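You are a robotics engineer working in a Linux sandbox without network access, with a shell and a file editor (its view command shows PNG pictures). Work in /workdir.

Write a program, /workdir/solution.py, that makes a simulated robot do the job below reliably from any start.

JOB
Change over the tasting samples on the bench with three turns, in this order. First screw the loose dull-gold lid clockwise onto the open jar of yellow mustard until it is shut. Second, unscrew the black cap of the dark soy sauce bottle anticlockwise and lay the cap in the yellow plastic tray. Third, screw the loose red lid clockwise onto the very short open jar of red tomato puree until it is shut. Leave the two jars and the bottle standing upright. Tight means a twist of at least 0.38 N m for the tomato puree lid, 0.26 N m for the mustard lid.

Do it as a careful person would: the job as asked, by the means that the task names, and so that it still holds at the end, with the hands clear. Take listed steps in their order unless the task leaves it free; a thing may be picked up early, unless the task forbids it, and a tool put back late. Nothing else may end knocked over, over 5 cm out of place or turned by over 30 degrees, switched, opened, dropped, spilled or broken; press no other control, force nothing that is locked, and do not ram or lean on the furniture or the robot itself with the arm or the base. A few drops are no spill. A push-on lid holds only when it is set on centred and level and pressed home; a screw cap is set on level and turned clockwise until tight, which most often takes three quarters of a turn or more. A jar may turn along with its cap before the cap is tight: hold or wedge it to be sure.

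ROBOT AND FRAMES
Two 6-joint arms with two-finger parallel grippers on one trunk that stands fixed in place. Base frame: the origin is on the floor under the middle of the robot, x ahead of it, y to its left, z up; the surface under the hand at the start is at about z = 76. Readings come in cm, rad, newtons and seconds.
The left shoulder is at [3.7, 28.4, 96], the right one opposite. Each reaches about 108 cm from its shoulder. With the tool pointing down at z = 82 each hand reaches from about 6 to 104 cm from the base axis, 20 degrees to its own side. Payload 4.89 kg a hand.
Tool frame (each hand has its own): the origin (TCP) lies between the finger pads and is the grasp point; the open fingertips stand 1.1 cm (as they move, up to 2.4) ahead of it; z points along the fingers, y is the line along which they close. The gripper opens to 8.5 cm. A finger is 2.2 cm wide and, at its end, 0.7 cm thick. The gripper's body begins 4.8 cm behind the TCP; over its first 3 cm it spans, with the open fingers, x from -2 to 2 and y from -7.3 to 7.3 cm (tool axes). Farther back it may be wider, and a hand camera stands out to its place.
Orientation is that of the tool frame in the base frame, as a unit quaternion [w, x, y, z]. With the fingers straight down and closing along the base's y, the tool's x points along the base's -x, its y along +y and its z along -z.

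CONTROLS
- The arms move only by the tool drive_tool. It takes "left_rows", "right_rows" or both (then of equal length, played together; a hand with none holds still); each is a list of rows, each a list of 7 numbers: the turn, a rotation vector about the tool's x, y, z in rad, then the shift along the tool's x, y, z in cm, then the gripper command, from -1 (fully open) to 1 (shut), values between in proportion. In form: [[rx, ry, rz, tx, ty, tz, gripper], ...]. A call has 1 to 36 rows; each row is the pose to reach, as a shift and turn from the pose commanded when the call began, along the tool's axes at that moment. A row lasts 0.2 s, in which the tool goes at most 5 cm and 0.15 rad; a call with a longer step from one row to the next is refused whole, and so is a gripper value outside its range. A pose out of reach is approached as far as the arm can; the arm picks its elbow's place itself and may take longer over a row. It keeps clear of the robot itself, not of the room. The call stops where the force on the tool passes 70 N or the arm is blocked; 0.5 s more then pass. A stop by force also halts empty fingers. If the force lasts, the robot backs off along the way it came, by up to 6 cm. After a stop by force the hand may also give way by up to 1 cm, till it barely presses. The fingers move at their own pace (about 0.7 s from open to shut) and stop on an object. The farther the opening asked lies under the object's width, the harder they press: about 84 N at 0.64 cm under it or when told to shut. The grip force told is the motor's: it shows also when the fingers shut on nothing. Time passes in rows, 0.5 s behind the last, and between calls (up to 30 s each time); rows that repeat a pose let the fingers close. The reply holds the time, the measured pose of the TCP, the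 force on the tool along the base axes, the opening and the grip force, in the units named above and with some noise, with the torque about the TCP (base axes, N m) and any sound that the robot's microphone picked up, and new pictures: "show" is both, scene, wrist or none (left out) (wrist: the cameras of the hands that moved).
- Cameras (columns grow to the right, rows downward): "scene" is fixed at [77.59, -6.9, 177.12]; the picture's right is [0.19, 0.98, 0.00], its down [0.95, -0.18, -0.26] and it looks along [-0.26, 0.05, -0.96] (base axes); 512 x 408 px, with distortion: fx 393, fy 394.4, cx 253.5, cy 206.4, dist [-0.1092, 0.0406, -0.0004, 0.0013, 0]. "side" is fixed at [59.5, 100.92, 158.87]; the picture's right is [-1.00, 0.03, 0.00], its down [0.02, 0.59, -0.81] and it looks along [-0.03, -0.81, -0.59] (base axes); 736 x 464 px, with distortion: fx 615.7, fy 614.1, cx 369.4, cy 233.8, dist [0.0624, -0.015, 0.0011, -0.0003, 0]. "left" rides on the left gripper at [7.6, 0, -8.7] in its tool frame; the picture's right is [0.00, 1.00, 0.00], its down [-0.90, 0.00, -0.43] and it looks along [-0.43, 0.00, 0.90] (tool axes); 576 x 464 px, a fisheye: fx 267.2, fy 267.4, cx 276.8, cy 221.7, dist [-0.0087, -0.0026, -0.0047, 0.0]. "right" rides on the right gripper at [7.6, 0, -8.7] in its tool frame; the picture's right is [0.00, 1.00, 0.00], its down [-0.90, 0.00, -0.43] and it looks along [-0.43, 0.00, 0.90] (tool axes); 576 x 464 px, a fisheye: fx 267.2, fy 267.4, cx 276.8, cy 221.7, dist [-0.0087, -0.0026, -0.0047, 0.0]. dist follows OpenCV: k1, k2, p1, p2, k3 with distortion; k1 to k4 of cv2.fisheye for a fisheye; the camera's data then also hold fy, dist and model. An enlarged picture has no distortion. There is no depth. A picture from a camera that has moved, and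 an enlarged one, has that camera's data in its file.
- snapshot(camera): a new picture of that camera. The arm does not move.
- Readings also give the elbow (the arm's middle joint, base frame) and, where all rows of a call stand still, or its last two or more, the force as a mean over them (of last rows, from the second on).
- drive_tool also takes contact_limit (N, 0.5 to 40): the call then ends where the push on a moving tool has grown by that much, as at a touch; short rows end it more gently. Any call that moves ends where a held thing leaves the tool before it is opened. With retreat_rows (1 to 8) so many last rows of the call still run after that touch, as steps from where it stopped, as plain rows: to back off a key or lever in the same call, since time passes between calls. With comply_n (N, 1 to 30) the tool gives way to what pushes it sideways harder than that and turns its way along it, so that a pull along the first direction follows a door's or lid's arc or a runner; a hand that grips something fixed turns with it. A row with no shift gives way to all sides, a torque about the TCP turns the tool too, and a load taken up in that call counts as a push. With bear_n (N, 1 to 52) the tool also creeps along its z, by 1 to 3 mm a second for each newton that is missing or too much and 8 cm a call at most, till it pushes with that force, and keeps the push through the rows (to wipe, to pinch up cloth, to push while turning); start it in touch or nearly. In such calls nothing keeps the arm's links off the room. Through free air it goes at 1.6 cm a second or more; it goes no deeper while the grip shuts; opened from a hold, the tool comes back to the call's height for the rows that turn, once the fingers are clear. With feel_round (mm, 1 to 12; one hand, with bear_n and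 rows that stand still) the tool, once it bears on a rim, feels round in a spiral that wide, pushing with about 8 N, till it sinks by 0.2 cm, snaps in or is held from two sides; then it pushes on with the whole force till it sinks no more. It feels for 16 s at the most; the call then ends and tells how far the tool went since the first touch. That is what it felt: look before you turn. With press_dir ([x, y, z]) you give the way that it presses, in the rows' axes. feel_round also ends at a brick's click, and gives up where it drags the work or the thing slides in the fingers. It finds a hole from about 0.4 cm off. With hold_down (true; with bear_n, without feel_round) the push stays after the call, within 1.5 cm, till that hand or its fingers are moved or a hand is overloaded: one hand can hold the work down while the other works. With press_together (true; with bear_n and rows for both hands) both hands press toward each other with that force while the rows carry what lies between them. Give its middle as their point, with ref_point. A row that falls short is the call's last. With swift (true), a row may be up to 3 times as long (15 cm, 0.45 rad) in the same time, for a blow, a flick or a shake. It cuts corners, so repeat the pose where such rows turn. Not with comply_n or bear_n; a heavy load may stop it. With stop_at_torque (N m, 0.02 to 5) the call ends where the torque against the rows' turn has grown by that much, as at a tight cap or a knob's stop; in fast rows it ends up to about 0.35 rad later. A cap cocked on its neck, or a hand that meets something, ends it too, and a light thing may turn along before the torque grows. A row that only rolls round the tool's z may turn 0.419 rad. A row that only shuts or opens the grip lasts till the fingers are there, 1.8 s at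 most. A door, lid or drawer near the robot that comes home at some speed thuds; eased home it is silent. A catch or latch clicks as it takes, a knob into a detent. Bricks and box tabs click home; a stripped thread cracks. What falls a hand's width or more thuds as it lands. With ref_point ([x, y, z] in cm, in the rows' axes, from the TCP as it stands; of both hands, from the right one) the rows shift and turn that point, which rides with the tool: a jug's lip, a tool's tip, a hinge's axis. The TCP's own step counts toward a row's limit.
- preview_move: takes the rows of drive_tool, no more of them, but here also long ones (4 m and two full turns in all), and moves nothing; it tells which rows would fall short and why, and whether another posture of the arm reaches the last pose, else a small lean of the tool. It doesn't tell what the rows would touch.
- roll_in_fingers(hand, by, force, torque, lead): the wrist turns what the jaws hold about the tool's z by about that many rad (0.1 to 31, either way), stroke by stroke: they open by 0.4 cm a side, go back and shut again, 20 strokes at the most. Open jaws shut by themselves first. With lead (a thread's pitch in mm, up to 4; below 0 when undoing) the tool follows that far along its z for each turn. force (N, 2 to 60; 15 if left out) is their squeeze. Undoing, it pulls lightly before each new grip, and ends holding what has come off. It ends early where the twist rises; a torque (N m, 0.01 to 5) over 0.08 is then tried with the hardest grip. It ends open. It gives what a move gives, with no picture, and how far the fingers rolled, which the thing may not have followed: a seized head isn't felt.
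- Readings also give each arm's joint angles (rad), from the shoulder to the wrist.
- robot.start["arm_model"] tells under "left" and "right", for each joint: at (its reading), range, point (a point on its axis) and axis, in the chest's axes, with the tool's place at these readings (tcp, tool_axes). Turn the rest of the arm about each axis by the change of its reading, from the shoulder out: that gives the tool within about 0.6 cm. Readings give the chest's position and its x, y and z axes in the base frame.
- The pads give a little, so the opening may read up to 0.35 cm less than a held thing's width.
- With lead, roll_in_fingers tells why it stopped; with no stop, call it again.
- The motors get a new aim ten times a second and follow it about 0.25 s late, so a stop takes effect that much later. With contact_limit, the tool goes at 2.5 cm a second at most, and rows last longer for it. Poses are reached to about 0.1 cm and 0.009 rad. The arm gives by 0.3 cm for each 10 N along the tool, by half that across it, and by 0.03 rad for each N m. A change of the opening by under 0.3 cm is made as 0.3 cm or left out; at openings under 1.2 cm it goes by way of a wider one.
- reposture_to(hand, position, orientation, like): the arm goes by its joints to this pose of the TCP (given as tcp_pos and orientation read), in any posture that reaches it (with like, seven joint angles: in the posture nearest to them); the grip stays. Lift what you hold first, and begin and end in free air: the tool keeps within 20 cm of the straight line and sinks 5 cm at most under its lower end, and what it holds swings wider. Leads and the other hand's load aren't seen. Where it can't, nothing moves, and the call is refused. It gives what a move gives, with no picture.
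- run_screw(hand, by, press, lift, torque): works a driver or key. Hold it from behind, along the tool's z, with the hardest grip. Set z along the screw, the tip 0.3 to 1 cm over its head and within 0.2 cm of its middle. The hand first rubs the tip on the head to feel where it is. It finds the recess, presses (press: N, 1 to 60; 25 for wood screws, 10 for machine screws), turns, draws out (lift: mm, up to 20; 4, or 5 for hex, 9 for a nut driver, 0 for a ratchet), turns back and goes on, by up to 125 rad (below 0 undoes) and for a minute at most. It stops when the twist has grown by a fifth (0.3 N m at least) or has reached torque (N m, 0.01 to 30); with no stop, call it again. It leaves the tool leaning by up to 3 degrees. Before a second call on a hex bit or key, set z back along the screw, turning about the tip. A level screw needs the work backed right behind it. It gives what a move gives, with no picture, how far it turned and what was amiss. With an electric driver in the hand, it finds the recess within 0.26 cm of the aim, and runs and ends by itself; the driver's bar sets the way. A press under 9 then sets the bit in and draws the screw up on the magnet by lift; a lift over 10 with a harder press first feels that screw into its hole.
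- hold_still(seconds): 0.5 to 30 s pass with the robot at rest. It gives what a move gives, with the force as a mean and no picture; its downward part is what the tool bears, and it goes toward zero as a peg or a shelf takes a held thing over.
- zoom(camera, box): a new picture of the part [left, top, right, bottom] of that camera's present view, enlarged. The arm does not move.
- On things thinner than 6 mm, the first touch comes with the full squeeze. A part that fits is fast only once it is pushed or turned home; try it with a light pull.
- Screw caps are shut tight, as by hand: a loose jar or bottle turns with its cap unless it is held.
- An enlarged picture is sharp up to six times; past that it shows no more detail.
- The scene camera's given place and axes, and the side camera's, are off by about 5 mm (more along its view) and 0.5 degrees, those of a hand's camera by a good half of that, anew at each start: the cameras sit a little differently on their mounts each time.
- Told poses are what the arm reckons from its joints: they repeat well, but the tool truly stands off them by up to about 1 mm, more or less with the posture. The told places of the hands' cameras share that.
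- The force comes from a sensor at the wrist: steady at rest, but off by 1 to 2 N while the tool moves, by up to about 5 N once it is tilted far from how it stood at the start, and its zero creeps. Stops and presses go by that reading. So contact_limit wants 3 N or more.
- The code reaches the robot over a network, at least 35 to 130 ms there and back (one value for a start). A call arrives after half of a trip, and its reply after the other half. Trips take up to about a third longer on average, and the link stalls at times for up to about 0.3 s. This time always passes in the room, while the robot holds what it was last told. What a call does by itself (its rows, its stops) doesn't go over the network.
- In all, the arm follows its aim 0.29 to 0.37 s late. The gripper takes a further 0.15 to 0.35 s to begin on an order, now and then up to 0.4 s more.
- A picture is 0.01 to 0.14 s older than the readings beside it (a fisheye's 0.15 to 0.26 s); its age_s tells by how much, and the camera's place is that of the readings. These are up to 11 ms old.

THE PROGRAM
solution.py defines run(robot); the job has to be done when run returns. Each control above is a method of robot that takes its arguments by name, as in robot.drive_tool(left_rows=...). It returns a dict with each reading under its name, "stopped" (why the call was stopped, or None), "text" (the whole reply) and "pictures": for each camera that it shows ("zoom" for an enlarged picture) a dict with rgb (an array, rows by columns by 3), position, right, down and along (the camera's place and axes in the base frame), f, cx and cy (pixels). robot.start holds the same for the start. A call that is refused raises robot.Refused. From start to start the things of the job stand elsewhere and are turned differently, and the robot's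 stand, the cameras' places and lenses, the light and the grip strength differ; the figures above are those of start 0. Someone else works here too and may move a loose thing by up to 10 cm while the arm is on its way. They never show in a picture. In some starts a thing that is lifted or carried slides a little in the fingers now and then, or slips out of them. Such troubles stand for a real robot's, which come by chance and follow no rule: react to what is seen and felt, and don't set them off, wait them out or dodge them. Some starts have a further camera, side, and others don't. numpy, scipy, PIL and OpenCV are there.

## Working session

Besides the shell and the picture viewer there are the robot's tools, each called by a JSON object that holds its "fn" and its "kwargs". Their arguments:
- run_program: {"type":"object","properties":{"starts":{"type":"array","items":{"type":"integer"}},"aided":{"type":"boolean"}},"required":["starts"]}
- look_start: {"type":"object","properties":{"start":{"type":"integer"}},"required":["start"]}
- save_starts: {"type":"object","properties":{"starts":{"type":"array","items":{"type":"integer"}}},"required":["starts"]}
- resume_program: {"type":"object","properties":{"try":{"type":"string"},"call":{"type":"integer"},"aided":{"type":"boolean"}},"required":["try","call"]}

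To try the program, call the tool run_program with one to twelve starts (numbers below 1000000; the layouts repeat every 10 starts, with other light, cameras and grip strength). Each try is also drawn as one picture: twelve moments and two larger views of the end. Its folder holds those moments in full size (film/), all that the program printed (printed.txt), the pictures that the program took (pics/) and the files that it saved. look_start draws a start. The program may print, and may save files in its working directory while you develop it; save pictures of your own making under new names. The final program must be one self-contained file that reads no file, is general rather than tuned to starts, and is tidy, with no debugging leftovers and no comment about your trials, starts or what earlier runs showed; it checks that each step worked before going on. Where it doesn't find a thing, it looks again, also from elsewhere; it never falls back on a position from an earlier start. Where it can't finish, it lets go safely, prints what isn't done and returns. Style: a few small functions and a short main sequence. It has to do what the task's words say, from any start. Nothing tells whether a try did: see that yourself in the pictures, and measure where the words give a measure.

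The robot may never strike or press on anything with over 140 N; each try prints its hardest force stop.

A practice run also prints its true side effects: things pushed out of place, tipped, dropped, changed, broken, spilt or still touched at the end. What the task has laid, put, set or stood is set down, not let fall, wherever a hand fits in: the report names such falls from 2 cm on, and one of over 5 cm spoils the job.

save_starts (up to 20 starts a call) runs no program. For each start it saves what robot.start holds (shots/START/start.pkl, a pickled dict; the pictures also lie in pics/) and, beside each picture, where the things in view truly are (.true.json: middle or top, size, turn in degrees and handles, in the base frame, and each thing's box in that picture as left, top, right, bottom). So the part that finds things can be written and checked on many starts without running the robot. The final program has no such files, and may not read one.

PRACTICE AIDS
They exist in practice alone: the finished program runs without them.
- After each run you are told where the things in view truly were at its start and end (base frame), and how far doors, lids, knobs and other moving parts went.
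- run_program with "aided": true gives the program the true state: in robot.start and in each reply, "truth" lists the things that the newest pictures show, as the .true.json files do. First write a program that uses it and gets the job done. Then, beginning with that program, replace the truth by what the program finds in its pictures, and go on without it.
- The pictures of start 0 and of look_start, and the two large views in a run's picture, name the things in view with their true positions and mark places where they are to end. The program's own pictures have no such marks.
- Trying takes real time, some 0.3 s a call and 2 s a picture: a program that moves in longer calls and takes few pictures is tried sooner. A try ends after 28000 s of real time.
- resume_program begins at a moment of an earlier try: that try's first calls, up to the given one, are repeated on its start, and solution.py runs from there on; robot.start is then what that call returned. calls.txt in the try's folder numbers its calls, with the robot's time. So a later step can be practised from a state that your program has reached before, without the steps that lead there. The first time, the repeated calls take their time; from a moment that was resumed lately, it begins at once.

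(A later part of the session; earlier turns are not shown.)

```bash
cd /workdir && wc -l dev/p_*.py dev/hook.py && cat dev/p_head.py dev/p_arm.py
```

```text
  260 dev/p_arm.py
   60 dev/p_head.py
  357 dev/p_job.py
  173 dev/p_see.py
   34 dev/hook.py
  884 total
"""Change over the tasting samples: shut the mustard, uncap the soy sauce, shut the tomato puree.

For each turn one hand holds the vessel from the side while the other works from above.
Lengths are in cm, angles in rad, and heights of things are measured from the bench.
"""
from collections import namedtuple
from itertools import product

import cv2
import numpy as np
from scipy.optimize import minimize
from scipy.spatial.transform import Rotation

Shape = namedtuple("Shape", "radius height")
SHAPES = {
    "mustard jar": Shape(2.7, 8.3), "mustard lid": Shape(2.5, 1.3),
    "puree jar": Shape(2.7, 5.4), "puree lid": Shape(2.7, 1.2),
    "soy bottle": Shape(2.7, 17.1), "soy cap": Shape(1.7, 2.6),
    "tray": Shape(8.5, 3.5),
}
LIDS = ("mustard lid", "puree lid")
# Side grips of a vessel as (height, downward pitch), and the height of the TCP that turns its lid.
SIDE_GRIPS = {"mustard jar": [(4.3, 0.35)], "puree jar": [(2.3, 0.35)], "soy bottle": [(6.0, 0.35), (8.0, 0.42)]}
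TURN_HEIGHT = {"mustard jar": 9.6, "puree jar": 6.8, "soy bottle": 17.3}
CARRY_HEIGHT = {"mustard jar": 6.0, "puree jar": 3.6, "soy bottle": 17.0}
LOOK_HEIGHT = 23.0      # of the TCP: the fingertips pass over everything in the work area
STROKE = 0.8            # the upper hand turns this far either way without meeting the holding hand
LEAN = 0.45             # of the tool, to reach a tray that stands far off
WRIST_LIMIT = 3.03
HAND_LENGTH = 24.2
CAMERA_OFFSET = 7.6
OPEN = 8.5
UP = np.array([0.0, 0.0, 1.0])


class Setback(Exception):
    """A step did not go as expected; the hands withdraw and the step starts afresh."""


def require(condition, trouble):
    if not condition:
        raise Setback(trouble)


def heading(angle):
    return np.array([np.cos(angle), np.sin(angle), 0.0])


def tool_axes(yaw, tilt=0.0):
    """Fingers down with the camera toward -heading(yaw), then tilted away from the camera."""
    return Rotation.from_euler("ZY", [yaw, np.pi - tilt]).as_matrix()


def grip_opening(thing):
    return max(2 * SHAPES[thing].radius + 1.6, 5.8)


def fingertip_reach(opening):
    return np.interp(opening, [0, 3.4, 5.2, 6, 7, 8.5], [2.39, 2.3, 2.04, 1.9, 1.6, 1.06])


# ---------------------------------------------------------------- arms

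class Arm:
    """One arm: its latest readings, its moves, and a model of its links as balls."""

    def __init__(self, robot, name):
        self.robot, self.name = robot, name
        self.side = 1 if name == "left" else -1
        self.base = np.add(robot.start["chest position"], [6.0, 42.0 * self.side, 0.0])
        self.grip, self.load, self.bias = -1.0, None, None
        self.read(robot.start)

    def read(self, reply):
        w, x, y, z = reply[self.name + "_orientation"]
        self.axes = Rotation.from_quat([x, y, z, w]).as_matrix()
        self.pos, self.force, self.torque, self.joints = (
            np.array(reply[f"{self.name}_{key}"]) for key in ("tcp_pos", "force", "ft_torque", "joint angles"))
        self.opening = reply[self.name + "_opening"]
        return reply

    @property
    def yaw(self):
        """The yaw of the downward tool, not wrapped, so that it tells how far the wrist is wound."""
        wound = self.side * (self.joints[6] - self.joints[0])
        return wound + (np.arctan2(-self.axes[0, 1], self.axes[1, 1]) - wound + np.pi) % (2 * np.pi) - np.pi

    def plane(self, wrist):
        """The direction of the upright plane in which the arm folds to bring its wrist here."""
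        x, y = (wrist - self.base)[:2]
        return np.arctan2(y, x) + self.side * np.arcsin(min(1.0, 13.3 / np.hypot(x, y)))

    def posture(self, pos, axes, flipped=False, opening=OPEN):
        """(joint angles, balls as rows of x, y, z, radius) at a pose, or None if it is not well in reach."""
        wrist = pos - HAND_LENGTH * axes[:, 2]
        plane = self.plane(wrist)
        out, inward = heading(plane), heading(plane - self.side * np.pi / 2)
        bend = np.arccos(np.clip(axes[:, 2] @ inward, -1, 1)) * (-1 if flipped else 1)
        swing = (axes[:, 2] - np.cos(bend) * inward) * np.sign(bend)
        droop = (np.arctan2(swing @ out, swing[2]) - np.pi / 2 + 0.5) % (2 * np.pi) - 0.5
        link = np.sin(droop) * out + np.cos(droop) * UP
        cuff = wrist - 10.0 * link - 13.3 * inward
        span = cuff - self.base
        elbow = np.arccos(np.clip((span @ span - 42.5 ** 2 - 39.2 ** 2) / (2 * 42.5 * 39.2), -1, 1))
        shoulder = np.arctan2(span @ out, span[2]) - np.arctan2(39.2 * np.sin(elbow), 42.5 + 39.2 * np.cos(elbow))
        pitch = shoulder + elbow - droop + np.pi / 2
        roll = np.arctan2(self.side * np.cross(link, axes[:, 0]) @ axes[:, 2], -link @ axes[:, 0])
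        if not (0.25 < elbow < 2.7 and -1.0 < pitch < 4.6 and abs(roll) < WRIST_LIMIT):
            return None
        finger = opening / 2
        hand = np.array([[0, s * y, z, r] for s in (1, -1) for y, z, r in (
            (finger + 0.4, 0.4, 1.3), (finger + 1.0, -2.8, 1.6), (5.2, -6.3, 2.2))]
            + [[-4.2, 0, -11, 2.0], [8.1, 0, -11.4, 2.1]] + [[0, 0, -z, 4.0] for z in (10, 14, 18, 22, 26)])
        knee = self.base + 42.5 * (np.sin(shoulder) * out + np.cos(shoulder) * UP)
        balls = [np.column_stack([pos + hand[:, :3] @ axes.T, hand[:, 3]])]
        for start, end, radius, count in (
                (wrist, wrist - 12 * link, 4.2, 4), (wrist - 10 * link, cuff - 2 * inward, 4.2, 5),
                (cuff, knee, 4.5, 10), (knee + 14 * inward, self.base + 14 * inward, 6.0, 8),
                (self.base, self.base - 12 * UP, 7.0, 2)):
            balls.append(np.column_stack([np.linspace(start, end, count), np.full(count, radius)]))
        return [-self.side * plane, shoulder, 0.0, elbow, pitch, bend, roll], np.vstack(balls)

    def drive(self, rows, **options):
        rows = [[*map(float, row), self.grip] for row in rows]
        return self.read(self.robot.drive_tool(**{self.name + "_rows": rows}, **options))

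    def move(self, pos, axes=None, step=4.0, **options):
        """Go straight to a pose, turning the short way; returns why the move was stopped, if it was."""
        axes = self.axes if axes is None else axes
        while True:
            turn = Rotation.from_matrix(self.axes.T @ axes).as_rotvec()
            shift = self.axes.T @ (pos - self.pos)
            count = int(max(np.linalg.norm(turn) / 0.14, np.linalg.norm(shift) / step)) + 1
            rows = [np.r_[turn, shift] * k / count for k in range(1, min(count, 36) + 1)]
            stopped = self.drive(rows, **options)["stopped"]
            if stopped or count <= 36:
                return stopped

    def reach(self, pos, axes=None, step=4.0, within=0.5, **options):
        """Move, and make sure of arriving."""
        for _ in range(3):
            stopped = self.move(pos, axes, step, **options)
            require(not stopped, f"the {self.name} hand was stopped: {stopped}")
            if np.linalg.norm(self.pos - pos) < within:
                return
        require(np.linalg.norm(self.pos - pos) < 0.6, f"the {self.name} hand fell short of its aim")

    def glide(self, pos, yaw, step=4.0, within=0.5):
        """Bring the downward tool to a place and yaw, winding the wrist through its range."""
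        if abs(yaw - self.yaw) > 2.8:
            self.reach((self.pos + pos) / 2, tool_axes((self.yaw + yaw) / 2), step)
        self.reach(pos, tool_axes(yaw), step, within)

    def swing_to(self, pos, axes, flipped=False):
        """Go through free air by the joints, into the posture of the model."""
        x, y, z, w = Rotation.from_matrix(axes).as_quat()
        like = [float(angle) for angle in self.posture(pos, axes, flipped)[0]]
        self.read(self.robot.reposture_to(hand=self.name, position=pos.tolist(), orientation=[w, x, y, z], like=like))
        require(np.linalg.norm(self.pos - pos) < 1.0, f"the {self.name} arm did not get to its place")

    def set_opening(self, width):
        self.grip = float(np.clip(1 - 2 * width / OPEN, -1, 1))
        self.drive([np.zeros(6)])

    def grasp(self, thing, slack=0.4):
        self.set_opening(0)
        require(abs(self.opening - 2 * SHAPES[thing].radius + 0.1) < slack, f"the fingers missed the {thing}")

    def release(self):
        self.load = None
        self.set_opening(self.opening + 1.2)

    def picture(self):
        """A picture from the hand's camera, after a pause, since pictures lag behind the readings."""
        self.drive([np.zeros(6)] * 2)
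        return self.robot.snapshot(camera=self.name)["pictures"][self.name]


# ---------------------------------------------------------------- planning

Hold = namedtuple("Hold", "arm pos axes back balls swept yaws")
HAND_BALLS = 13


def gap(balls, others):
    distance = np.linalg.norm(balls[:, None, :3] - others[None, :, :3], axis=2)
    return (distance - balls[:, None, 3] - others[None, :, 3]).min()


class Bench:
    """What is known of the work place: its height, where things stand, and the side grip in use."""

    def __init__(self, robot):
        self.robot = robot
        self.arms = [Arm(robot, "left"), Arm(robot, "right")]
        self.z = 76.0
        self.places, self.first_places = {}, {}
        self.wanted = [thing for thing in SHAPES if thing != "soy cap"]
        self.hold = None

    def at(self, place, height):
        return np.array([place[0], place[1], self.z + height])

    def other(self, arm):
        return self.arms[arm is self.arms[0]]

    def room(self, balls, ignore=()):
        """The least distance from the balls to the things on the bench."""
        least = np.inf
        for thing, place in self.places.items():
            if thing not in ignore:
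                aside = np.linalg.norm(balls[:, :2] - place, axis=1) - SHAPES[thing].radius
                above = balls[:, 2] - self.z - SHAPES[thing].height
                distance = np.where((aside > 0) & (above > 0), np.hypot(aside, above), np.maximum(aside, above))
                least = min(least, (distance - balls[:, 3]).min())
        return least

    def room_at(self, arm, pos, yaw, opening=OPEN, ignore=()):
        """The room round a downward hand and its arm, or -inf out of reach."""
        posture = arm.posture(pos, tool_axes(yaw), opening=opening)
        if posture is None or abs(yaw - arm.plane(pos)) > WRIST_LIMIT:
            return -np.inf
        return min(self.room(posture[1], ignore), gap(posture[1], self.hold.balls) if self.hold else np.inf)

    def best_yaw(self, arm, places, wish, opening=OPEN, ignore=(), ahead=0.0):
        """(room, yaw): the yaw nearest the wish that leaves room at all the places.

        With ahead, the TCP stands so far from each place, on the side away from the camera."""
        best = (-np.inf, wish)
        for yaw in wish + 0.3 * np.array(sorted(range(-19, 20), key=abs)):
            poses = [place + ahead * heading(yaw) for place in places]
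            if abs(yaw - arm.plane(poses[0])) < WRIST_LIMIT - 0.2:
                room = min(self.room_at(arm, pos, yaw, opening, ignore) for pos in poses)
                if room > best[0] + 0.2:
                    best = (room, yaw)
                if room > 2.5:
                    break
        return best

    def arms_for(self, thing):
        """The nearer arm, and the farther one too if it reaches a thing well from above."""
        pos = self.at(self.places[thing], 10.0)
        near, far = sorted(self.arms, key=lambda arm: np.linalg.norm(pos - arm.base))
        return [near, far] if far.posture(pos, tool_axes(0.0)) else [near]

    def way_room(self, thing, start, end, ignore=()):
        """The room that a thing has on a straight way over the bench."""
        way = np.array([[*self.at(p, 0.0), SHAPES[thing].radius] for p in np.linspace(start, end, 20)])
        return self.room(way, [thing, *ignore])


def side_grip(bench, arm, vessel, place, height, pitch, bearing):
    """(room, Hold) for a side grip from one direction, or None if an arm cannot do its part."""
    axes = tool_axes(bearing + np.pi, pitch - np.pi / 2)
    pos = bench.at(place, height) - axes[:, 2]
    back = pos - 7.0 * heading(bearing) + UP
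    postures = [arm.posture(p, axes, True, opening) for p, opening in (
        (pos, 5.4), (pos, OPEN), (back, OPEN), (back + 12 * UP, OPEN), (back + 25 * UP, OPEN))]
    upper, top = bench.other(arm), bench.at(place, TURN_HEIGHT[vessel])
    plane, limit = upper.plane(top), WRIST_LIMIT - 0.2
    low, high = max(((max(middle - STROKE, plane - limit), min(middle + STROKE, plane + limit))
                     for middle in (bearing - np.pi, bearing + np.pi)), key=lambda yaws: yaws[1] - yaws[0])
    turning = [upper.posture(top + rise * UP, tool_axes(yaw), opening=6.4)
               for yaw, rise in ((low, 0), (high, 0), ((low + high) / 2, 0), (high, 9))]
    if any(posture is None for posture in postures + turning):
        return None
    held = postures[0][1]
    rooms = [bench.room(balls, [vessel]) for _, balls in postures + turning]
    rooms += [min(gap(held[HAND_BALLS:], balls), gap(held, balls[HAND_BALLS:])) for _, balls in turning]
    rooms += [gap(balls[:HAND_BALLS + 4], balls[-10:]) for _, balls in postures]
    rooms.append((held[HAND_BALLS:-2, 2] - held[HAND_BALLS:-2, 3]).min() - bench.z - 3.0)
    return min(rooms), Hold(arm, pos, axes, back, held, np.vstack([balls for _, balls in postures]), (low, high))


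def waiting_place(bench, hold, start):
    """(position, yaw) low over the bench where the upper hand keeps out of the holding arm's way, or None."""
    arm = bench.other(hold.arm)
    for y in np.linspace(start[1], 58.0 * arm.side, 16):
        pos = bench.at((start[0], y), 7.0)
        room, yaw = bench.best_yaw(arm, [pos], hold.yaws[1], 5.4)
        if room > 2.5 and gap(arm.posture(pos, tool_axes(yaw))[1], hold.swept) > 5.0:
            return pos, yaw
    return None


def plan_hold(bench, vessel, place, errand, room):
    """The best side grip of a vessel at a place, such that the other hand can also get at its errand."""
    options = []
    for upper, (height, pitch), bearing in product(
            bench.arms_for(errand), SIDE_GRIPS[vessel], np.radians(np.arange(-84, 85, 4))):
        option = side_grip(bench, bench.other(upper), vessel, place, height, pitch, bearing)
        if option and option[0] > room:
            low, high = option[1].yaws
            options.append((min(option[0], 5.0) + 2 * (high - low) - abs(bearing), option[1]))
    for _, hold in sorted(options, key=lambda option: -option[0]):
        if errand not in LIDS or waiting_place(bench, hold, bench.places[errand]):
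            return hold
    return None


def plan_grip(bench, thing, height, onward, arms, wish):
    """(arm, yaw) that leave room to grip a thing from above and go on with it to a spot, or None."""
    place = bench.places[thing]
    poses = [bench.at(p, height) for p in np.linspace(place, onward, 6)]
    poses += [bench.at(p, height + 6.0) for p in (place, onward)]
    for arm in arms:
        room, yaw = bench.best_yaw(arm, poses, wish, grip_opening(thing), [thing])
        if room > 0.5:
            return arm, yaw
    return None


def free_spots(bench, start):
    """Spots round a place that were seen to be bare bench, among or near the things of the job, nearest first."""
    outline = cv2.convexHull(np.float32(list(bench.first_places.values())))
    for distance, angle in product(np.arange(4, 41, 4), np.radians(np.arange(0, 360, 20))):
        spot = start + distance * heading(angle)[:2]
        depth = cv2.pointPolygonTest(outline, tuple(map(float, spot)), True)
        if depth > -1.0 or (depth > -8.0 and bench.is_bare(spot)):
            yield spot
```

```bash
cd /workdir && cat dev/p_see.py dev/hook.py
```

```text
# ---------------------------------------------------------------- seeing

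# How a thing looks from any side: rings round its axis, as (height, inner radius, outer radius, colour).
LOOKS = {
    "tray": [(2.0, 0, 5.0, "deep yellow"), (2.0, 0, 9.0, "deep yellow"), (2.0, 10.0, 12.0, "not yellow")],
    "mustard lid": [(1.0, 0, 2.4, "yellow"), (1.0, 0, 2.4, "not deep yellow"), (1.0, 3.0, 4.5, "not yellow")],
    "puree lid": [(1.0, 0, 2.6, "red"), (1.0, 0, 2.6, "not dark"), (1.0, 3.2, 4.7, "not red")],
    "soy bottle": [(9.0, 0, 2.3, "dark"), (5.0, 0, 2.5, "not bench"), (1.0, 0, 2.5, "not bench"),
                   (9.5, 3.0, 4.5, "not dark"), (9.5, 3.0, 5.5, "bench"), (0.0, 3.0, 5.5, "bench")],
    "mustard jar": [(6.0, 0, 2.4, "yellow"), (3.5, 0, 2.5, "yellow"), (1.0, 0, 2.5, "not bench"),
                    (6.5, 3.0, 4.5, "not yellow"), (0.0, 3.2, 4.7, "bench")],
    "puree jar": [(4.3, 0, 2.6, "red"), (1.0, 0, 2.5, "not bench"), (4.3, 3.0, 4.5, "not red"),
                  (0.0, 3.2, 4.7, "bench")],
    "soy cap": [(2.0, 0, 1.5, "dark"), (2.0, 0, 1.5, "not red"), (2.0, 2.5, 4.0, "not dark")],
}
CAP_ON_BOTTLE = [(16.0, 0, 1.5, "dark"), (17.0, 2.2, 3.5, "not dark")]
LEAST_LIKENESS = {"tray": 0.25, "mustard lid": 0.7, "puree lid": 0.7, "soy bottle": 0.08, "mustard jar": 0.15,
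                  "puree jar": 0.2, "soy cap": 0.4}
# Places of the TCP, for the left hand, from which the bench is looked over: at first, and if a thing is missing.
VIEWPOINTS = ([(60.0, 38.0), (50.0, 22.0), (62.0, 6.0)], [(48.0, 38.0), (66.0, 22.0), (48.0, 6.0)])
CELL = 0.5
GRID = np.stack(np.meshgrid(np.arange(36, 108, CELL), np.arange(-66, 56, CELL), indexing="ij"), axis=-1)


def ramp(value, low, high):
    return np.clip((value - low) / (high - low), 0, 1)


class View:
    """A picture from a hand camera, white-balanced on the bench and sorted into colours."""

    def __init__(self, picture):
        self.picture = picture
        rgb = cv2.GaussianBlur(picture["rgb"].astype(np.float32), (0, 0), 0.8)
        light = rgb.sum(axis=2)
        low, high = np.percentile(light, [72, 92])
        self.rgb = rgb / np.median(rgb[(light >= low) & (light <= high)], axis=0)
        hue, saturation, value = cv2.split(cv2.cvtColor(self.rgb, cv2.COLOR_RGB2HSV))
        hue = (hue + 180) % 360 - 180
        yellow = ramp(abs(hue - 53), 20, 12) * ramp(saturation, 0.12, 0.28)
        self.colours = {
            "yellow": yellow, "deep yellow": yellow * ramp(saturation, 0.55, 0.7),
            "red": ramp(abs(hue - 3), 26, 16) * ramp(saturation, 0.25, 0.45),
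            "dark": ramp(value, 0.62, 0.42), "bench": ramp(saturation, 0.2, 0.1) * ramp(value, 0.4, 0.6),
        }

    def sample(self, image, points):
        """The image at the points, and whether they are in view and clear of the hand's own fingers."""
        p = self.picture
        x, y, z = np.moveaxis((points - p["position"]) @ np.transpose([p["right"], p["down"], p["along"]]), -1, 0)
        angle = np.arctan2(np.hypot(x, y), z)
        scale = angle * np.polyval([*p["dist"][::-1], 1.0], angle ** 2) / np.maximum(np.hypot(x, y), 1e-6)
        x, y = x * scale, y * scale
        seen = (angle < 1.0) & (y > -0.8) & (y < np.where(abs(x) < 0.3, 0.55, 0.14))
        columns, rows = np.float32(p["cx"] + p["f"] * x), np.float32(p["cy"] + p["fy"] * y)
        return cv2.remap(image, columns, rows, cv2.INTER_LINEAR), seen


def on_level(points, z):
    return np.concatenate([points, np.full_like(points[..., :1], z)], axis=-1)


def ring_mean(layer, inner, outer):
    steps = CELL * np.arange(-int(outer / CELL), int(outer / CELL) + 1)
    radius = np.hypot(*np.meshgrid(steps, steps))
    ring = np.float32((radius >= inner) & (radius <= outer))
    return cv2.filter2D(np.float32(layer), -1, ring / ring.sum())


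def likeness(bench, views, thing):
    """For each cell of the grid, from 0 to 1, how well the views agree that the thing stands there."""
    score = 1.0
    capped = thing == "soy bottle" and "soy cap" not in bench.wanted
    for height, inner, outer, colour in LOOKS[thing] + CAP_ON_BOTTLE * capped:
        total = count = 0.0
        for view in views:
            share, seen = view.sample(view.colours[colour.removeprefix("not ")], on_level(GRID, bench.z + height))
            total = total + seen * (1 - share if colour.startswith("not ") else share)
            count = count + seen
        score = score * ring_mean(total, inner, outer) / np.maximum(ring_mean(count, inner, outer), min(len(views), 2) * 0.8)
    return score


def best_cell(score):
    cell = np.unravel_index(np.argmax(score), score.shape)
    return score[cell], GRID[cell]


def round_centre(bench, view, thing, guess):
    """The centre of the circles that a thing shows from straight above, and how clear they are."""
    radius, height = SHAPES["soy cap"].radius if thing == "soy bottle" else SHAPES[thing].radius, SHAPES[thing].height
    angles, radii = np.meshgrid(np.linspace(0, 2 * np.pi, 72, endpoint=False), radius * np.linspace(0.75, 1.25, 21))
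    rings = np.stack([radii * np.cos(angles), radii * np.sin(angles)], axis=-1)
    image = np.log(view.rgb + 0.05)
    image -= 0.7 * image.mean(axis=2, keepdims=True)

    def blur(centre):
        steps = np.diff(view.sample(image, on_level(centre + rings, bench.z + height))[0], axis=0)
        return -np.sum(np.clip(steps, -0.06, 0.06).mean(axis=1) ** 2)

    centre = guess
    for step, count in ((0.15, 10), (0.03, 6)):
        centre = min((centre + step * np.array(offset) for offset in product(range(-count, count + 1), repeat=2)), key=blur)
    return centre, np.sqrt(-blur(centre))


def find_things(bench, views):
    """The places of those wanted things that the views show."""
    places, free = {}, np.ones(GRID.shape[:2], bool)
    for thing in [thing for thing in LOOKS if thing in bench.wanted]:
        score, place = best_cell(likeness(bench, views, thing) * free)
        if score > LEAST_LIKENESS[thing]:
            places[thing] = place
            free &= (np.linalg.norm(GRID - place, axis=2) > SHAPES[thing].radius + 1.2) | (thing == "tray")
    return places


def survey(bench):
    """Look the bench over with both hands, and again from other places if a thing is missing."""
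    views = []
    for viewpoints in VIEWPOINTS:
        for arm in bench.arms:
            for x, y in viewpoints:
                arm.reach(bench.at((x, y * arm.side), 36.0), tool_axes(0.0, 0.25), step=4.8)
                views.append(View(arm.picture('survey', list(bench.wanted))))
            park(bench, arm)
        bench.places = find_things(bench, views)
        if len(bench.places) == len(bench.wanted):
            break
    bench.first_places = {**bench.places, **bench.first_places}
    check(bench)


def confirm(bench, arm, thing):
    """Make sure, by a look from where the hand is, that a thing has not been moved."""
    score = likeness(bench, [View(arm.picture('again', thing))], thing)
    distance = np.linalg.norm(GRID - bench.places[thing], axis=2)
    require(score[distance < 1.2].max() > max(0.7 * score[distance < 11.0].max(), 0.03), f"the {thing} has been moved")


def look_down(bench, arm, thing, wish):
    """Bring the camera straight above a round thing; returns its centre as this camera tells it, and the yaw."""
    centre = bench.places[thing]
    for _ in range(3):
        above = bench.at(centre, max(LOOK_HEIGHT, SHAPES[thing].height + 13.0))
        room, wish = bench.best_yaw(arm, [above], wish, ahead=CAMERA_OFFSET)
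        require(room > 1.0, f"the {thing} cannot be looked at from above")
        travel(bench, arm, above + CAMERA_OFFSET * heading(wish), wish)
        centre, clarity = round_centre(bench, View(arm.picture('pin', thing, centre)), thing, centre)
        require(clarity > 0.06 and np.linalg.norm(centre - bench.places[thing]) < 2.2, f"the {thing} has been moved")
        if np.linalg.norm(centre - above[:2]) < 0.7:
            return centre, wish
    raise Setback(f"the {thing} is not seen clearly")


def plane_turn(yaw):
    return np.array([heading(yaw)[:2], heading(yaw + np.pi / 2)[:2]]).T


def pinpoint(bench, arm, thing):
    """Measure the place of a round thing to about a millimetre.

    A camera sits a little off on its mount; two looks at one thing with the hand turned round tell by how much."""
    if arm.bias is None:
        near = min((other for other in bench.places if other not in ("tray", "soy cap")),
                   key=lambda other: np.linalg.norm(bench.places[other] - (55.0, 25.0 * arm.side)))
        (first, yaw), (second, other_yaw) = (look_down(bench, arm, near, wish) for wish in (-np.pi / 2, np.pi / 2))
        require(abs(yaw - other_yaw) > 1.0, f"the {arm.name} camera could not be calibrated")
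        arm.bias = np.linalg.solve(plane_turn(yaw) - plane_turn(other_yaw), first - second)
    centre, yaw = look_down(bench, arm, thing, arm.yaw)
    bench.places[thing] = centre - plane_turn(yaw) @ arm.bias
    check(bench, thing)

import pickle
TRUE={}; DATA=[]; BENCH=[]
NAMES={'mustard jar':'mustard jar','mustard lid':'mustard lid','soy bottle':'soy sauce bottle','soy cap':'soy sauce cap','puree jar':'tomato puree jar','puree lid':'tomato puree lid','tray':'tester tray'}
def snap(bench,camera,tag):
    o=bench.robot.snapshot(camera=camera)
    for t in o.get('truth',[]):
        for k,n in NAMES.items():
            if t['name']==n:
                c=np.array(t.get('centre',t.get('top')))
                if k in TRUE and k in bench.places and np.linalg.norm(c[:2]-TRUE[k][:2])>1 and np.linalg.norm(c[:2]-bench.places[k])>2: print('   [truth] moved',k,TRUE[k],c,tag[0])
                TRUE[k]=c; TRUE[k+'_t']=(t.get('tilt'),t.get('yaw'))
    p=dict(o['pictures'][camera]); p['rgb']=cv2.imencode('.png',p['rgb'])[1]
    DATA.append(dict(tag=tag,camera=camera,pic=p,true=dict(TRUE),arms={a.name:(a.pos,a.axes,a.opening) for a in bench.arms}))
    pickle.dump(DATA,open('data.pkl','wb'))
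    return o
_init=Bench.__init__
def _i(s,r): _init(s,r); BENCH.append(s)
Bench.__init__=_i
def _picture(self,*tag):
    self.drive([np.zeros(6)]*2); return snap(BENCH[0],self.name,tag or ('pic',))['pictures'][self.name]
Arm.picture=_picture
def log(what,reply,arm,*more):
    print(' ',what,'z%.2f'%arm.pos[2],end=';')
def log_all(bench):
    snap(bench,'scene',('setback',)); print('  ',[(a.pos.tolist(),a.opening) for a in bench.arms])
def check(bench,thing=None):
    if not TRUE: return
    if thing: print(' pin',thing,np.round(bench.places[thing]-TRUE[thing][:2],2).tolist(),end=';')
    else: print('\nsurvey',[round(float(np.linalg.norm(bench.places[k]-TRUE[k][:2])),1) if k in bench.places else k+' MISSING' for k in bench.wanted],end=';')
def lid_in_hand(bench,arm,lid):
    if TRUE:
        snap(bench,arm.name,('hand',lid)); o=arm.axes.T@(TRUE[lid]-arm.pos); (np.hypot(*o[:2])>0.2 or TRUE[lid+'_t'][0]>1 or o[2]<1.2) and print(' in hand',lid,np.round(o,2),TRUE[lid+'_t'],arm.opening,end=';')
Bench.is_bare=lambda b,spot: -7<spot[0]-b.first_places['mustard lid'][0]<9
```

```bash
cd /workdir && cat dev/p_job.py
```

```text
# ---------------------------------------------------------------- handling

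def park(bench, arm):
    """Take an empty hand up and out to its own side."""
    pos = bench.at((38.0, 48.0 * arm.side), 36.0)
    if np.linalg.norm(arm.pos - pos) > 1.0:
        for rise in np.arange(bench.z + 28.0 - arm.pos[2], 0.0, -2.0):
            if arm.posture(arm.pos + rise * UP, tool_axes(arm.plane(arm.pos))):
                arm.reach(arm.pos + rise * UP)
                break
        arm.glide(pos, 0.0)


def travel(bench, arm, pos, yaw):
    """Go up, across and down to a place by the lowest way that leaves room for the arm and its load."""
    def room(start, end):
        least = np.inf
        for part in np.linspace(0, 1, int(np.linalg.norm(end - start) / 3) + 6):
            point = start + part * (end - start)
            least = min(least, bench.room_at(arm, point, arm.yaw + part * (yaw - arm.yaw), arm.opening))
            if arm.load:
                least = min(least, bench.room(np.array([[*(point + 0.3 * UP), 2.7]])))
        return least

    levels = bench.z + np.array([7.0, 10.0, 14.0, 18.0, 23.0, 27.0])
    ways = {(max(arm.pos[2], first), max(pos[2], last)) for first, last in product(levels, levels)}
    best = (-np.inf, None, None)
    for first, last in sorted(ways, key=sum):
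        start, end = np.array([*arm.pos[:2], first]), np.array([*pos[:2], last])
        best = max(best, (room(start, end), start, end), key=lambda way: way[0])
        if best[0] > (2.0 if arm.load else 3.0):
            break
    require(best[0] > 0.5, f"the {arm.name} hand has no free way")
    step = 3.0 if arm.load else 4.5
    if best[1][2] > arm.pos[2] + 0.3:
        arm.reach(best[1], step=step)
    arm.glide(best[2], yaw, step)
    if best[2][2] > pos[2] + 0.3:
        arm.reach(pos, step=step)


def touch_down(arm, lowest):
    """Sink slowly until the hand or its load touches; returns the height of the fingertips."""
    stopped = arm.move(np.array([*arm.pos[:2], lowest]), step=0.15, contact_limit=4)
    require(stopped, f"the {arm.name} hand felt nothing under it")
    require(not arm.load or arm.opening > 2.0, f"the {arm.load} slipped out")
    return arm.pos[2] - fingertip_reach(arm.opening)


def approach(bench, arm, thing, height, wish, onward=None):
    """Find a thing exactly and bring the open hand above it, turned so that it has room to grip at a height."""
    pinpoint(bench, arm, thing)
    place = bench.places[thing]
    grip = plan_grip(bench, thing, height, place if onward is None else onward, [arm], wish)
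    require(grip, f"there is no room to grip the {thing}")
    arm.set_opening(grip_opening(thing))
    travel(bench, arm, bench.at(place, height + 5.0), grip[1])
    arm.glide(bench.at(place, height + 3.0), grip[1], within=0.1)


def pick_up(bench, arm, thing, wish):
    """Take a lid or cap off the bench, with the fingertips just above its lower edge."""
    approach(bench, arm, thing, 2.2, wish)
    floor = touch_down(arm, bench.z + 0.5)
    require(abs(floor - bench.z) < 0.7, f"a finger came down on something beside the {thing}")
    if thing in LIDS:
        bench.z = floor
    height = floor - bench.z + fingertip_reach(2 * SHAPES[thing].radius) + 0.15
    arm.reach(bench.at(bench.places.pop(thing), height), within=0.06)
    arm.grasp(thing, 0.4 if thing in LIDS else 1.0)
    arm.load = thing
    arm.reach(arm.pos + 3.0 * UP, step=1.0)


def put_down(bench, arm):
    """Set what the hand holds down where it is, and let go."""
    floor = touch_down(arm, bench.z + 1.0)
    require(arm.load in SIDE_GRIPS or floor < bench.z + 2.8, f"something is in the way under the {arm.load}")
    bench.places[arm.load] = arm.pos[:2].copy()
    arm.release()
    arm.reach(arm.pos + 6.0 * UP, step=2.0)


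def lay_at(bench, arm, spot):
    """Carry the held lid or cap to a spot and lay it down, leaning the hand if the spot is far off."""
    above = bench.at(spot, 8.0)
    room, yaw = bench.best_yaw(arm, [above, above - 5.0 * UP], arm.yaw, arm.opening + 1.2, ["tray"])
    if room > 0.5:
        travel(bench, arm, above, yaw)
    else:
        yaw = arm.plane(above)
        travel(bench, arm, above - 12.0 * heading(yaw) + 5.0 * UP, yaw)
        arm.reach(above, tool_axes(yaw, LEAN), step=2.0)
    put_down(bench, arm)


def lay_aside(bench, arm):
    for spot in free_spots(bench, arm.pos[:2]):
        poses = [bench.at(spot, 3.0), bench.at(spot, 9.0)]
        if bench.way_room(arm.load, spot, spot) > 3.0 and bench.best_yaw(arm, poses, arm.yaw)[0] > 1.5:
            return lay_at(bench, arm, spot)
    raise Setback(f"there is no room to lay the {arm.load} down")


def shift(bench, arm, vessel, spot):
    """Move a vessel to another spot, barely lifted."""
    height = CARRY_HEIGHT[vessel]
    approach(bench, arm, vessel, height, arm.yaw, spot)
    start = bench.places.pop(vessel)
    arm.reach(bench.at(start, height), step=0.6, contact_limit=5)
    arm.grasp("soy cap" if vessel == "soy bottle" else vessel, 0.7)
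    arm.load = vessel
    lift = 0.6 if bench.way_room(vessel, start, spot) > 0.8 else 2.0
    arm.reach(bench.at(start, height + lift), step=0.5)
    arm.reach(bench.at(spot, height + lift), step=1.5)
    put_down(bench, arm)
    park(bench, arm)


def prepare(bench, vessel, errand):
    """Plan the side grip, first moving the vessel to a roomier spot if it needs one."""
    place = bench.places[vessel]
    least = min(bench.way_room(vessel, place, place, LIDS), 1.0) - 0.05
    for room in (2.0, 0.8):
        hold = plan_hold(bench, vessel, place, errand, room)
        if hold:
            return hold
        for spot in free_spots(bench, place):
            if bench.way_room(vessel, spot, spot) > 2 * room and bench.way_room(vessel, place, spot, LIDS) > least:
                grip = plan_grip(bench, vessel, CARRY_HEIGHT[vessel], spot, bench.arms_for(vessel), 0.0)
                hold = grip and plan_hold(bench, vessel, spot, errand, room + 0.5)
                if hold:
                    shift(bench, grip[0], vessel, spot)
                    return hold
    raise Setback(f"no way was found to hold the {vessel}")


def ready_pose(bench, hold):
    """The pose of a side grip, swung round the shoulder to the arm's own side and drawn in and up."""
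    arm = hold.arm
    wrist = bench.at((36.0, 34.0 * arm.side), 38.0)
    swing = arm.plane(wrist) - arm.plane(hold.pos - HAND_LENGTH * hold.axes[:, 2])
    axes = Rotation.from_rotvec(swing * UP).as_matrix() @ hold.axes
    return wrist + HAND_LENGTH * axes[:, 2], axes


def take_hold(bench, hold, vessel):
    """Grip a vessel from the side, making sure on the way that it is still in its place."""
    arm = hold.arm
    nudge = np.append(bench.places[vessel] - (hold.pos + hold.axes[:, 2])[:2], 0.0)
    require(np.linalg.norm(nudge) < 2.0, f"the {vessel} is not where the grip was planned")
    arm.set_opening(OPEN)
    arm.swing_to(*ready_pose(bench, hold), flipped=True)
    bench.hold = hold
    arm.reach(hold.back + 25.0 * UP, hold.axes)
    for rise in (14.0, 0.0):
        arm.reach(hold.back + nudge + rise * UP, hold.axes, step=3.0)
        confirm(bench, arm, vessel)
    arm.reach(hold.pos + nudge, hold.axes, step=0.6, within=0.12, contact_limit=6)
    arm.grasp(vessel)


def let_go(bench):
    """Open the side grip, back away, and park that arm."""
    hold, arm = bench.hold, bench.hold.arm
    arm.set_opening(OPEN)
    if arm.pos[2] < hold.back[2] + 0.5:
        arm.reach(arm.pos + hold.back - hold.pos, step=1.5)
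    arm.reach(np.array([*arm.pos[:2], max(arm.pos[2], hold.back[2] + 25.0)]))
    arm.reach(*ready_pose(bench, hold))
    arm.swing_to(bench.at((38.0, 48.0 * arm.side), 36.0), tool_axes(0.0))
    bench.hold = None


def clear_hands(bench):
    """Set down whatever is held, and withdraw both hands."""
    for arm in bench.arms:
        if bench.hold and arm is bench.hold.arm:
            continue
        if arm.load:
            arm.drive([np.zeros(6)] * 5)
        if arm.load in SIDE_GRIPS and arm.opening > 2.0:
            put_down(bench, arm)
        elif arm.load and arm.opening > 2.0:
            lay_aside(bench, arm)
        elif arm.grip > 0.9:
            arm.release()
        park(bench, arm)
    if bench.hold:
        let_go(bench)


# ---------------------------------------------------------------- lids

def regrip(arm, lid, pos, yaw):
    arm.set_opening(2 * SHAPES[lid].radius + 1.0)
    arm.glide(pos, yaw, within=0.1)
    arm.grasp(lid)


def grip_by_feel(bench, arm, vessel, lid):
    """Feel for the top of the lid on the held vessel and grip it to suit; returns how far it stands proud."""
    radius, height = SHAPES[lid]
    place, rim = arm.pos[:2], bench.z + SHAPES[vessel].height
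    arm.reach(np.array([*place, rim + 5.0]), step=1.5, within=0.1)
    arm.set_opening(1.2 * radius)
    top = touch_down(arm, rim + 1.5)
    arm.reach(arm.pos + 0.8 * UP)
    arm.set_opening(2 * radius + 1.4)
    arm.reach(np.array([*place, top - min(height - 0.15, 2.1) + fingertip_reach(2 * radius)]),
              step=0.5, within=0.07, contact_limit=6)
    arm.grasp(lid)
    log('top %.2f' % (top - rim), dict(text=''), arm)
    return top - rim


def bear_and_turn(arm, angle, free):
    """Press lightly and turn clockwise, giving way to any side load; returns the twist then felt.

    free is the force and twist that the sensor read with the hand in the air."""
    load = arm.axes.T @ (arm.force - free[0])
    give = np.clip(0.015 * load[:2], -0.15, 0.15)
    arm.drive([[0, 0, angle * part, *(give * part), 0] for part in (0.5, 1.0)], bear_n=7)
    return arm.torque[2] - free[1]


def seat(bench, arm, jar, lid):
    """Set the held lid level on the neck of the held jar; returns what the force sensor read in the air.

    The lid may have slid in the fingers, so it is let go on the jar and its height there is felt."""
    above = bench.at(bench.places[jar], SHAPES[jar].height + 3.8)
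    travel(bench, arm, above + 1.5 * UP, bench.hold.yaws[1])
    lid_in_hand(bench, arm, lid)
    arm.glide(above, bench.hold.yaws[1], within=0.08)
    arm.drive([np.zeros(6)] * 3)
    require(arm.opening > 2.0, f"the {lid} slipped out")
    free = (arm.force, arm.torque[2])
    for _ in range(4):
        reply = arm.drive([np.zeros(6)] * 15, bear_n=10, feel_round=5)
        log('feel', reply, arm)
        for _ in range(2):
            bear_and_turn(arm, 0.0, free)
        arm.release()
        proud = grip_by_feel(bench, arm, jar, lid)
        require(proud > 0.15, f"the {lid} is not on the jar")
        if proud < SHAPES[lid].height - 0.3:
            return free
    raise Setback(f"the {lid} does not sink onto the neck")


def screw_tight(bench, arm, lid, tight, free):
    """Turn the seated lid clockwise, in shorter turns as it gets snug, until it takes the twist."""
    low, high = bench.hold.yaws
    turned, step, twist = 0.0, 0.25, 0.0
    while twist < tight:
        require(turned < 16.0, f"the thread of the {lid} does not take")
        if arm.yaw - low < step / 2:
            regrip(arm, lid, arm.pos, high)
        twist = bear_and_turn(arm, step, free)
        turned += step
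        if twist > 0.15:
            step = 0.05
    log('screw %.2f %.2f' % (turned, twist), dict(stopped='', text=''), arm)
    require(turned > 2.5, f"the {lid} is cocked")
    arm.release()


def take_off(bench, arm, vessel, lid):
    """Turn the lid of the held vessel anticlockwise, stroke by stroke, until it follows a light pull."""
    low, high = bench.hold.yaws
    above = bench.at(bench.places[vessel], SHAPES[vessel].height + 5.5)
    travel(bench, arm, above, low)
    arm.glide(above, low, within=0.1)
    grip_by_feel(bench, arm, vessel, lid)
    for _ in range(int(25 / (high - low))):
        angles = np.linspace(0, arm.yaw - high, 18)[1:]
        arm.drive([[0, 0, angle, 0, 0, 0.3 * angle / (2 * np.pi)] for angle in angles])
        pos = arm.pos
        if not arm.move(pos + 0.8 * UP, step=0.1, contact_limit=6) and arm.opening > 2.0:
            arm.load = lid
            if lid not in bench.wanted:
                bench.wanted.append(lid)
            arm.reach(arm.pos + 3.5 * UP, step=0.5, contact_limit=8)
            log('off after %d' % _, dict(text=''), arm)
            return
        regrip(arm, lid, pos, low)
    raise Setback(f"the {lid} does not come off")


# ---------------------------------------------------------------- the three turns

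def shut_jar(bench, jar, lid, twist):
    on_bench = lid in bench.places
    hold = prepare(bench, jar, lid if on_bench else jar)
    arm = bench.other(hold.arm)
    pinpoint(bench, arm, jar)
    if on_bench:
        pick_up(bench, arm, lid, hold.yaws[1])
        lid_in_hand(bench, arm, lid)
        waiting = waiting_place(bench, hold, arm.pos)
        require(waiting, "the hands are in each other's way")
        travel(bench, arm, *waiting)
        take_hold(bench, hold, jar)
    else:
        park(bench, arm)
        take_hold(bench, hold, jar)
        take_off(bench, arm, jar, lid)
    free = seat(bench, arm, jar, lid)
    screw_tight(bench, arm, lid, twist, free)
    bench.wanted.remove(lid)


def uncap_bottle(bench, bottle, cap, tray):
    if cap in bench.wanted:
        require(cap in bench.places, f"the {cap} was not found")
        arms = [arm for arm in bench.arms_for(cap) if arm in bench.arms_for(tray)]
        require(arms, f"no hand reaches both the {cap} and the {tray}")
        arm = arms[0]
        pick_up(bench, arm, cap, arm.yaw)
    else:
        hold = prepare(bench, bottle, tray)
        arm = bench.other(hold.arm)
        pinpoint(bench, arm, bottle)
        park(bench, arm)
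        take_hold(bench, hold, bottle)
        take_off(bench, arm, bottle, cap)
    lid_in_hand(bench, arm, cap)
    lay_at(bench, arm, bench.places[tray])


def persist(bench, step, vessel, *details):
    """Look round and try a step, afresh after each setback; returns whether it was done."""
    for _ in range(6):
        try:
            clear_hands(bench)
            survey(bench)
            require(vessel in bench.places and "tray" in bench.places, f"the {vessel} or the tray was not found")
            step(bench, vessel, *details)
            return True
        except (Setback, bench.robot.Refused) as trouble:
            print("Setback:", trouble)
            log_all(bench)
    return False


def run(robot):
    bench = Bench(robot)
    steps = [("shut the mustard", shut_jar, "mustard jar", "mustard lid", 0.42),
             ("lay the soy cap in the tray", uncap_bottle, "soy bottle", "soy cap", "tray"),
             ("shut the tomato puree", shut_jar, "puree jar", "puree lid", 0.58)]
    while steps and persist(bench, *steps[0][1:]):
        steps.pop(0)
    clear_hands(bench)
    survey(bench)
    for name, *_ in steps:
        print("Not done:", name)
```

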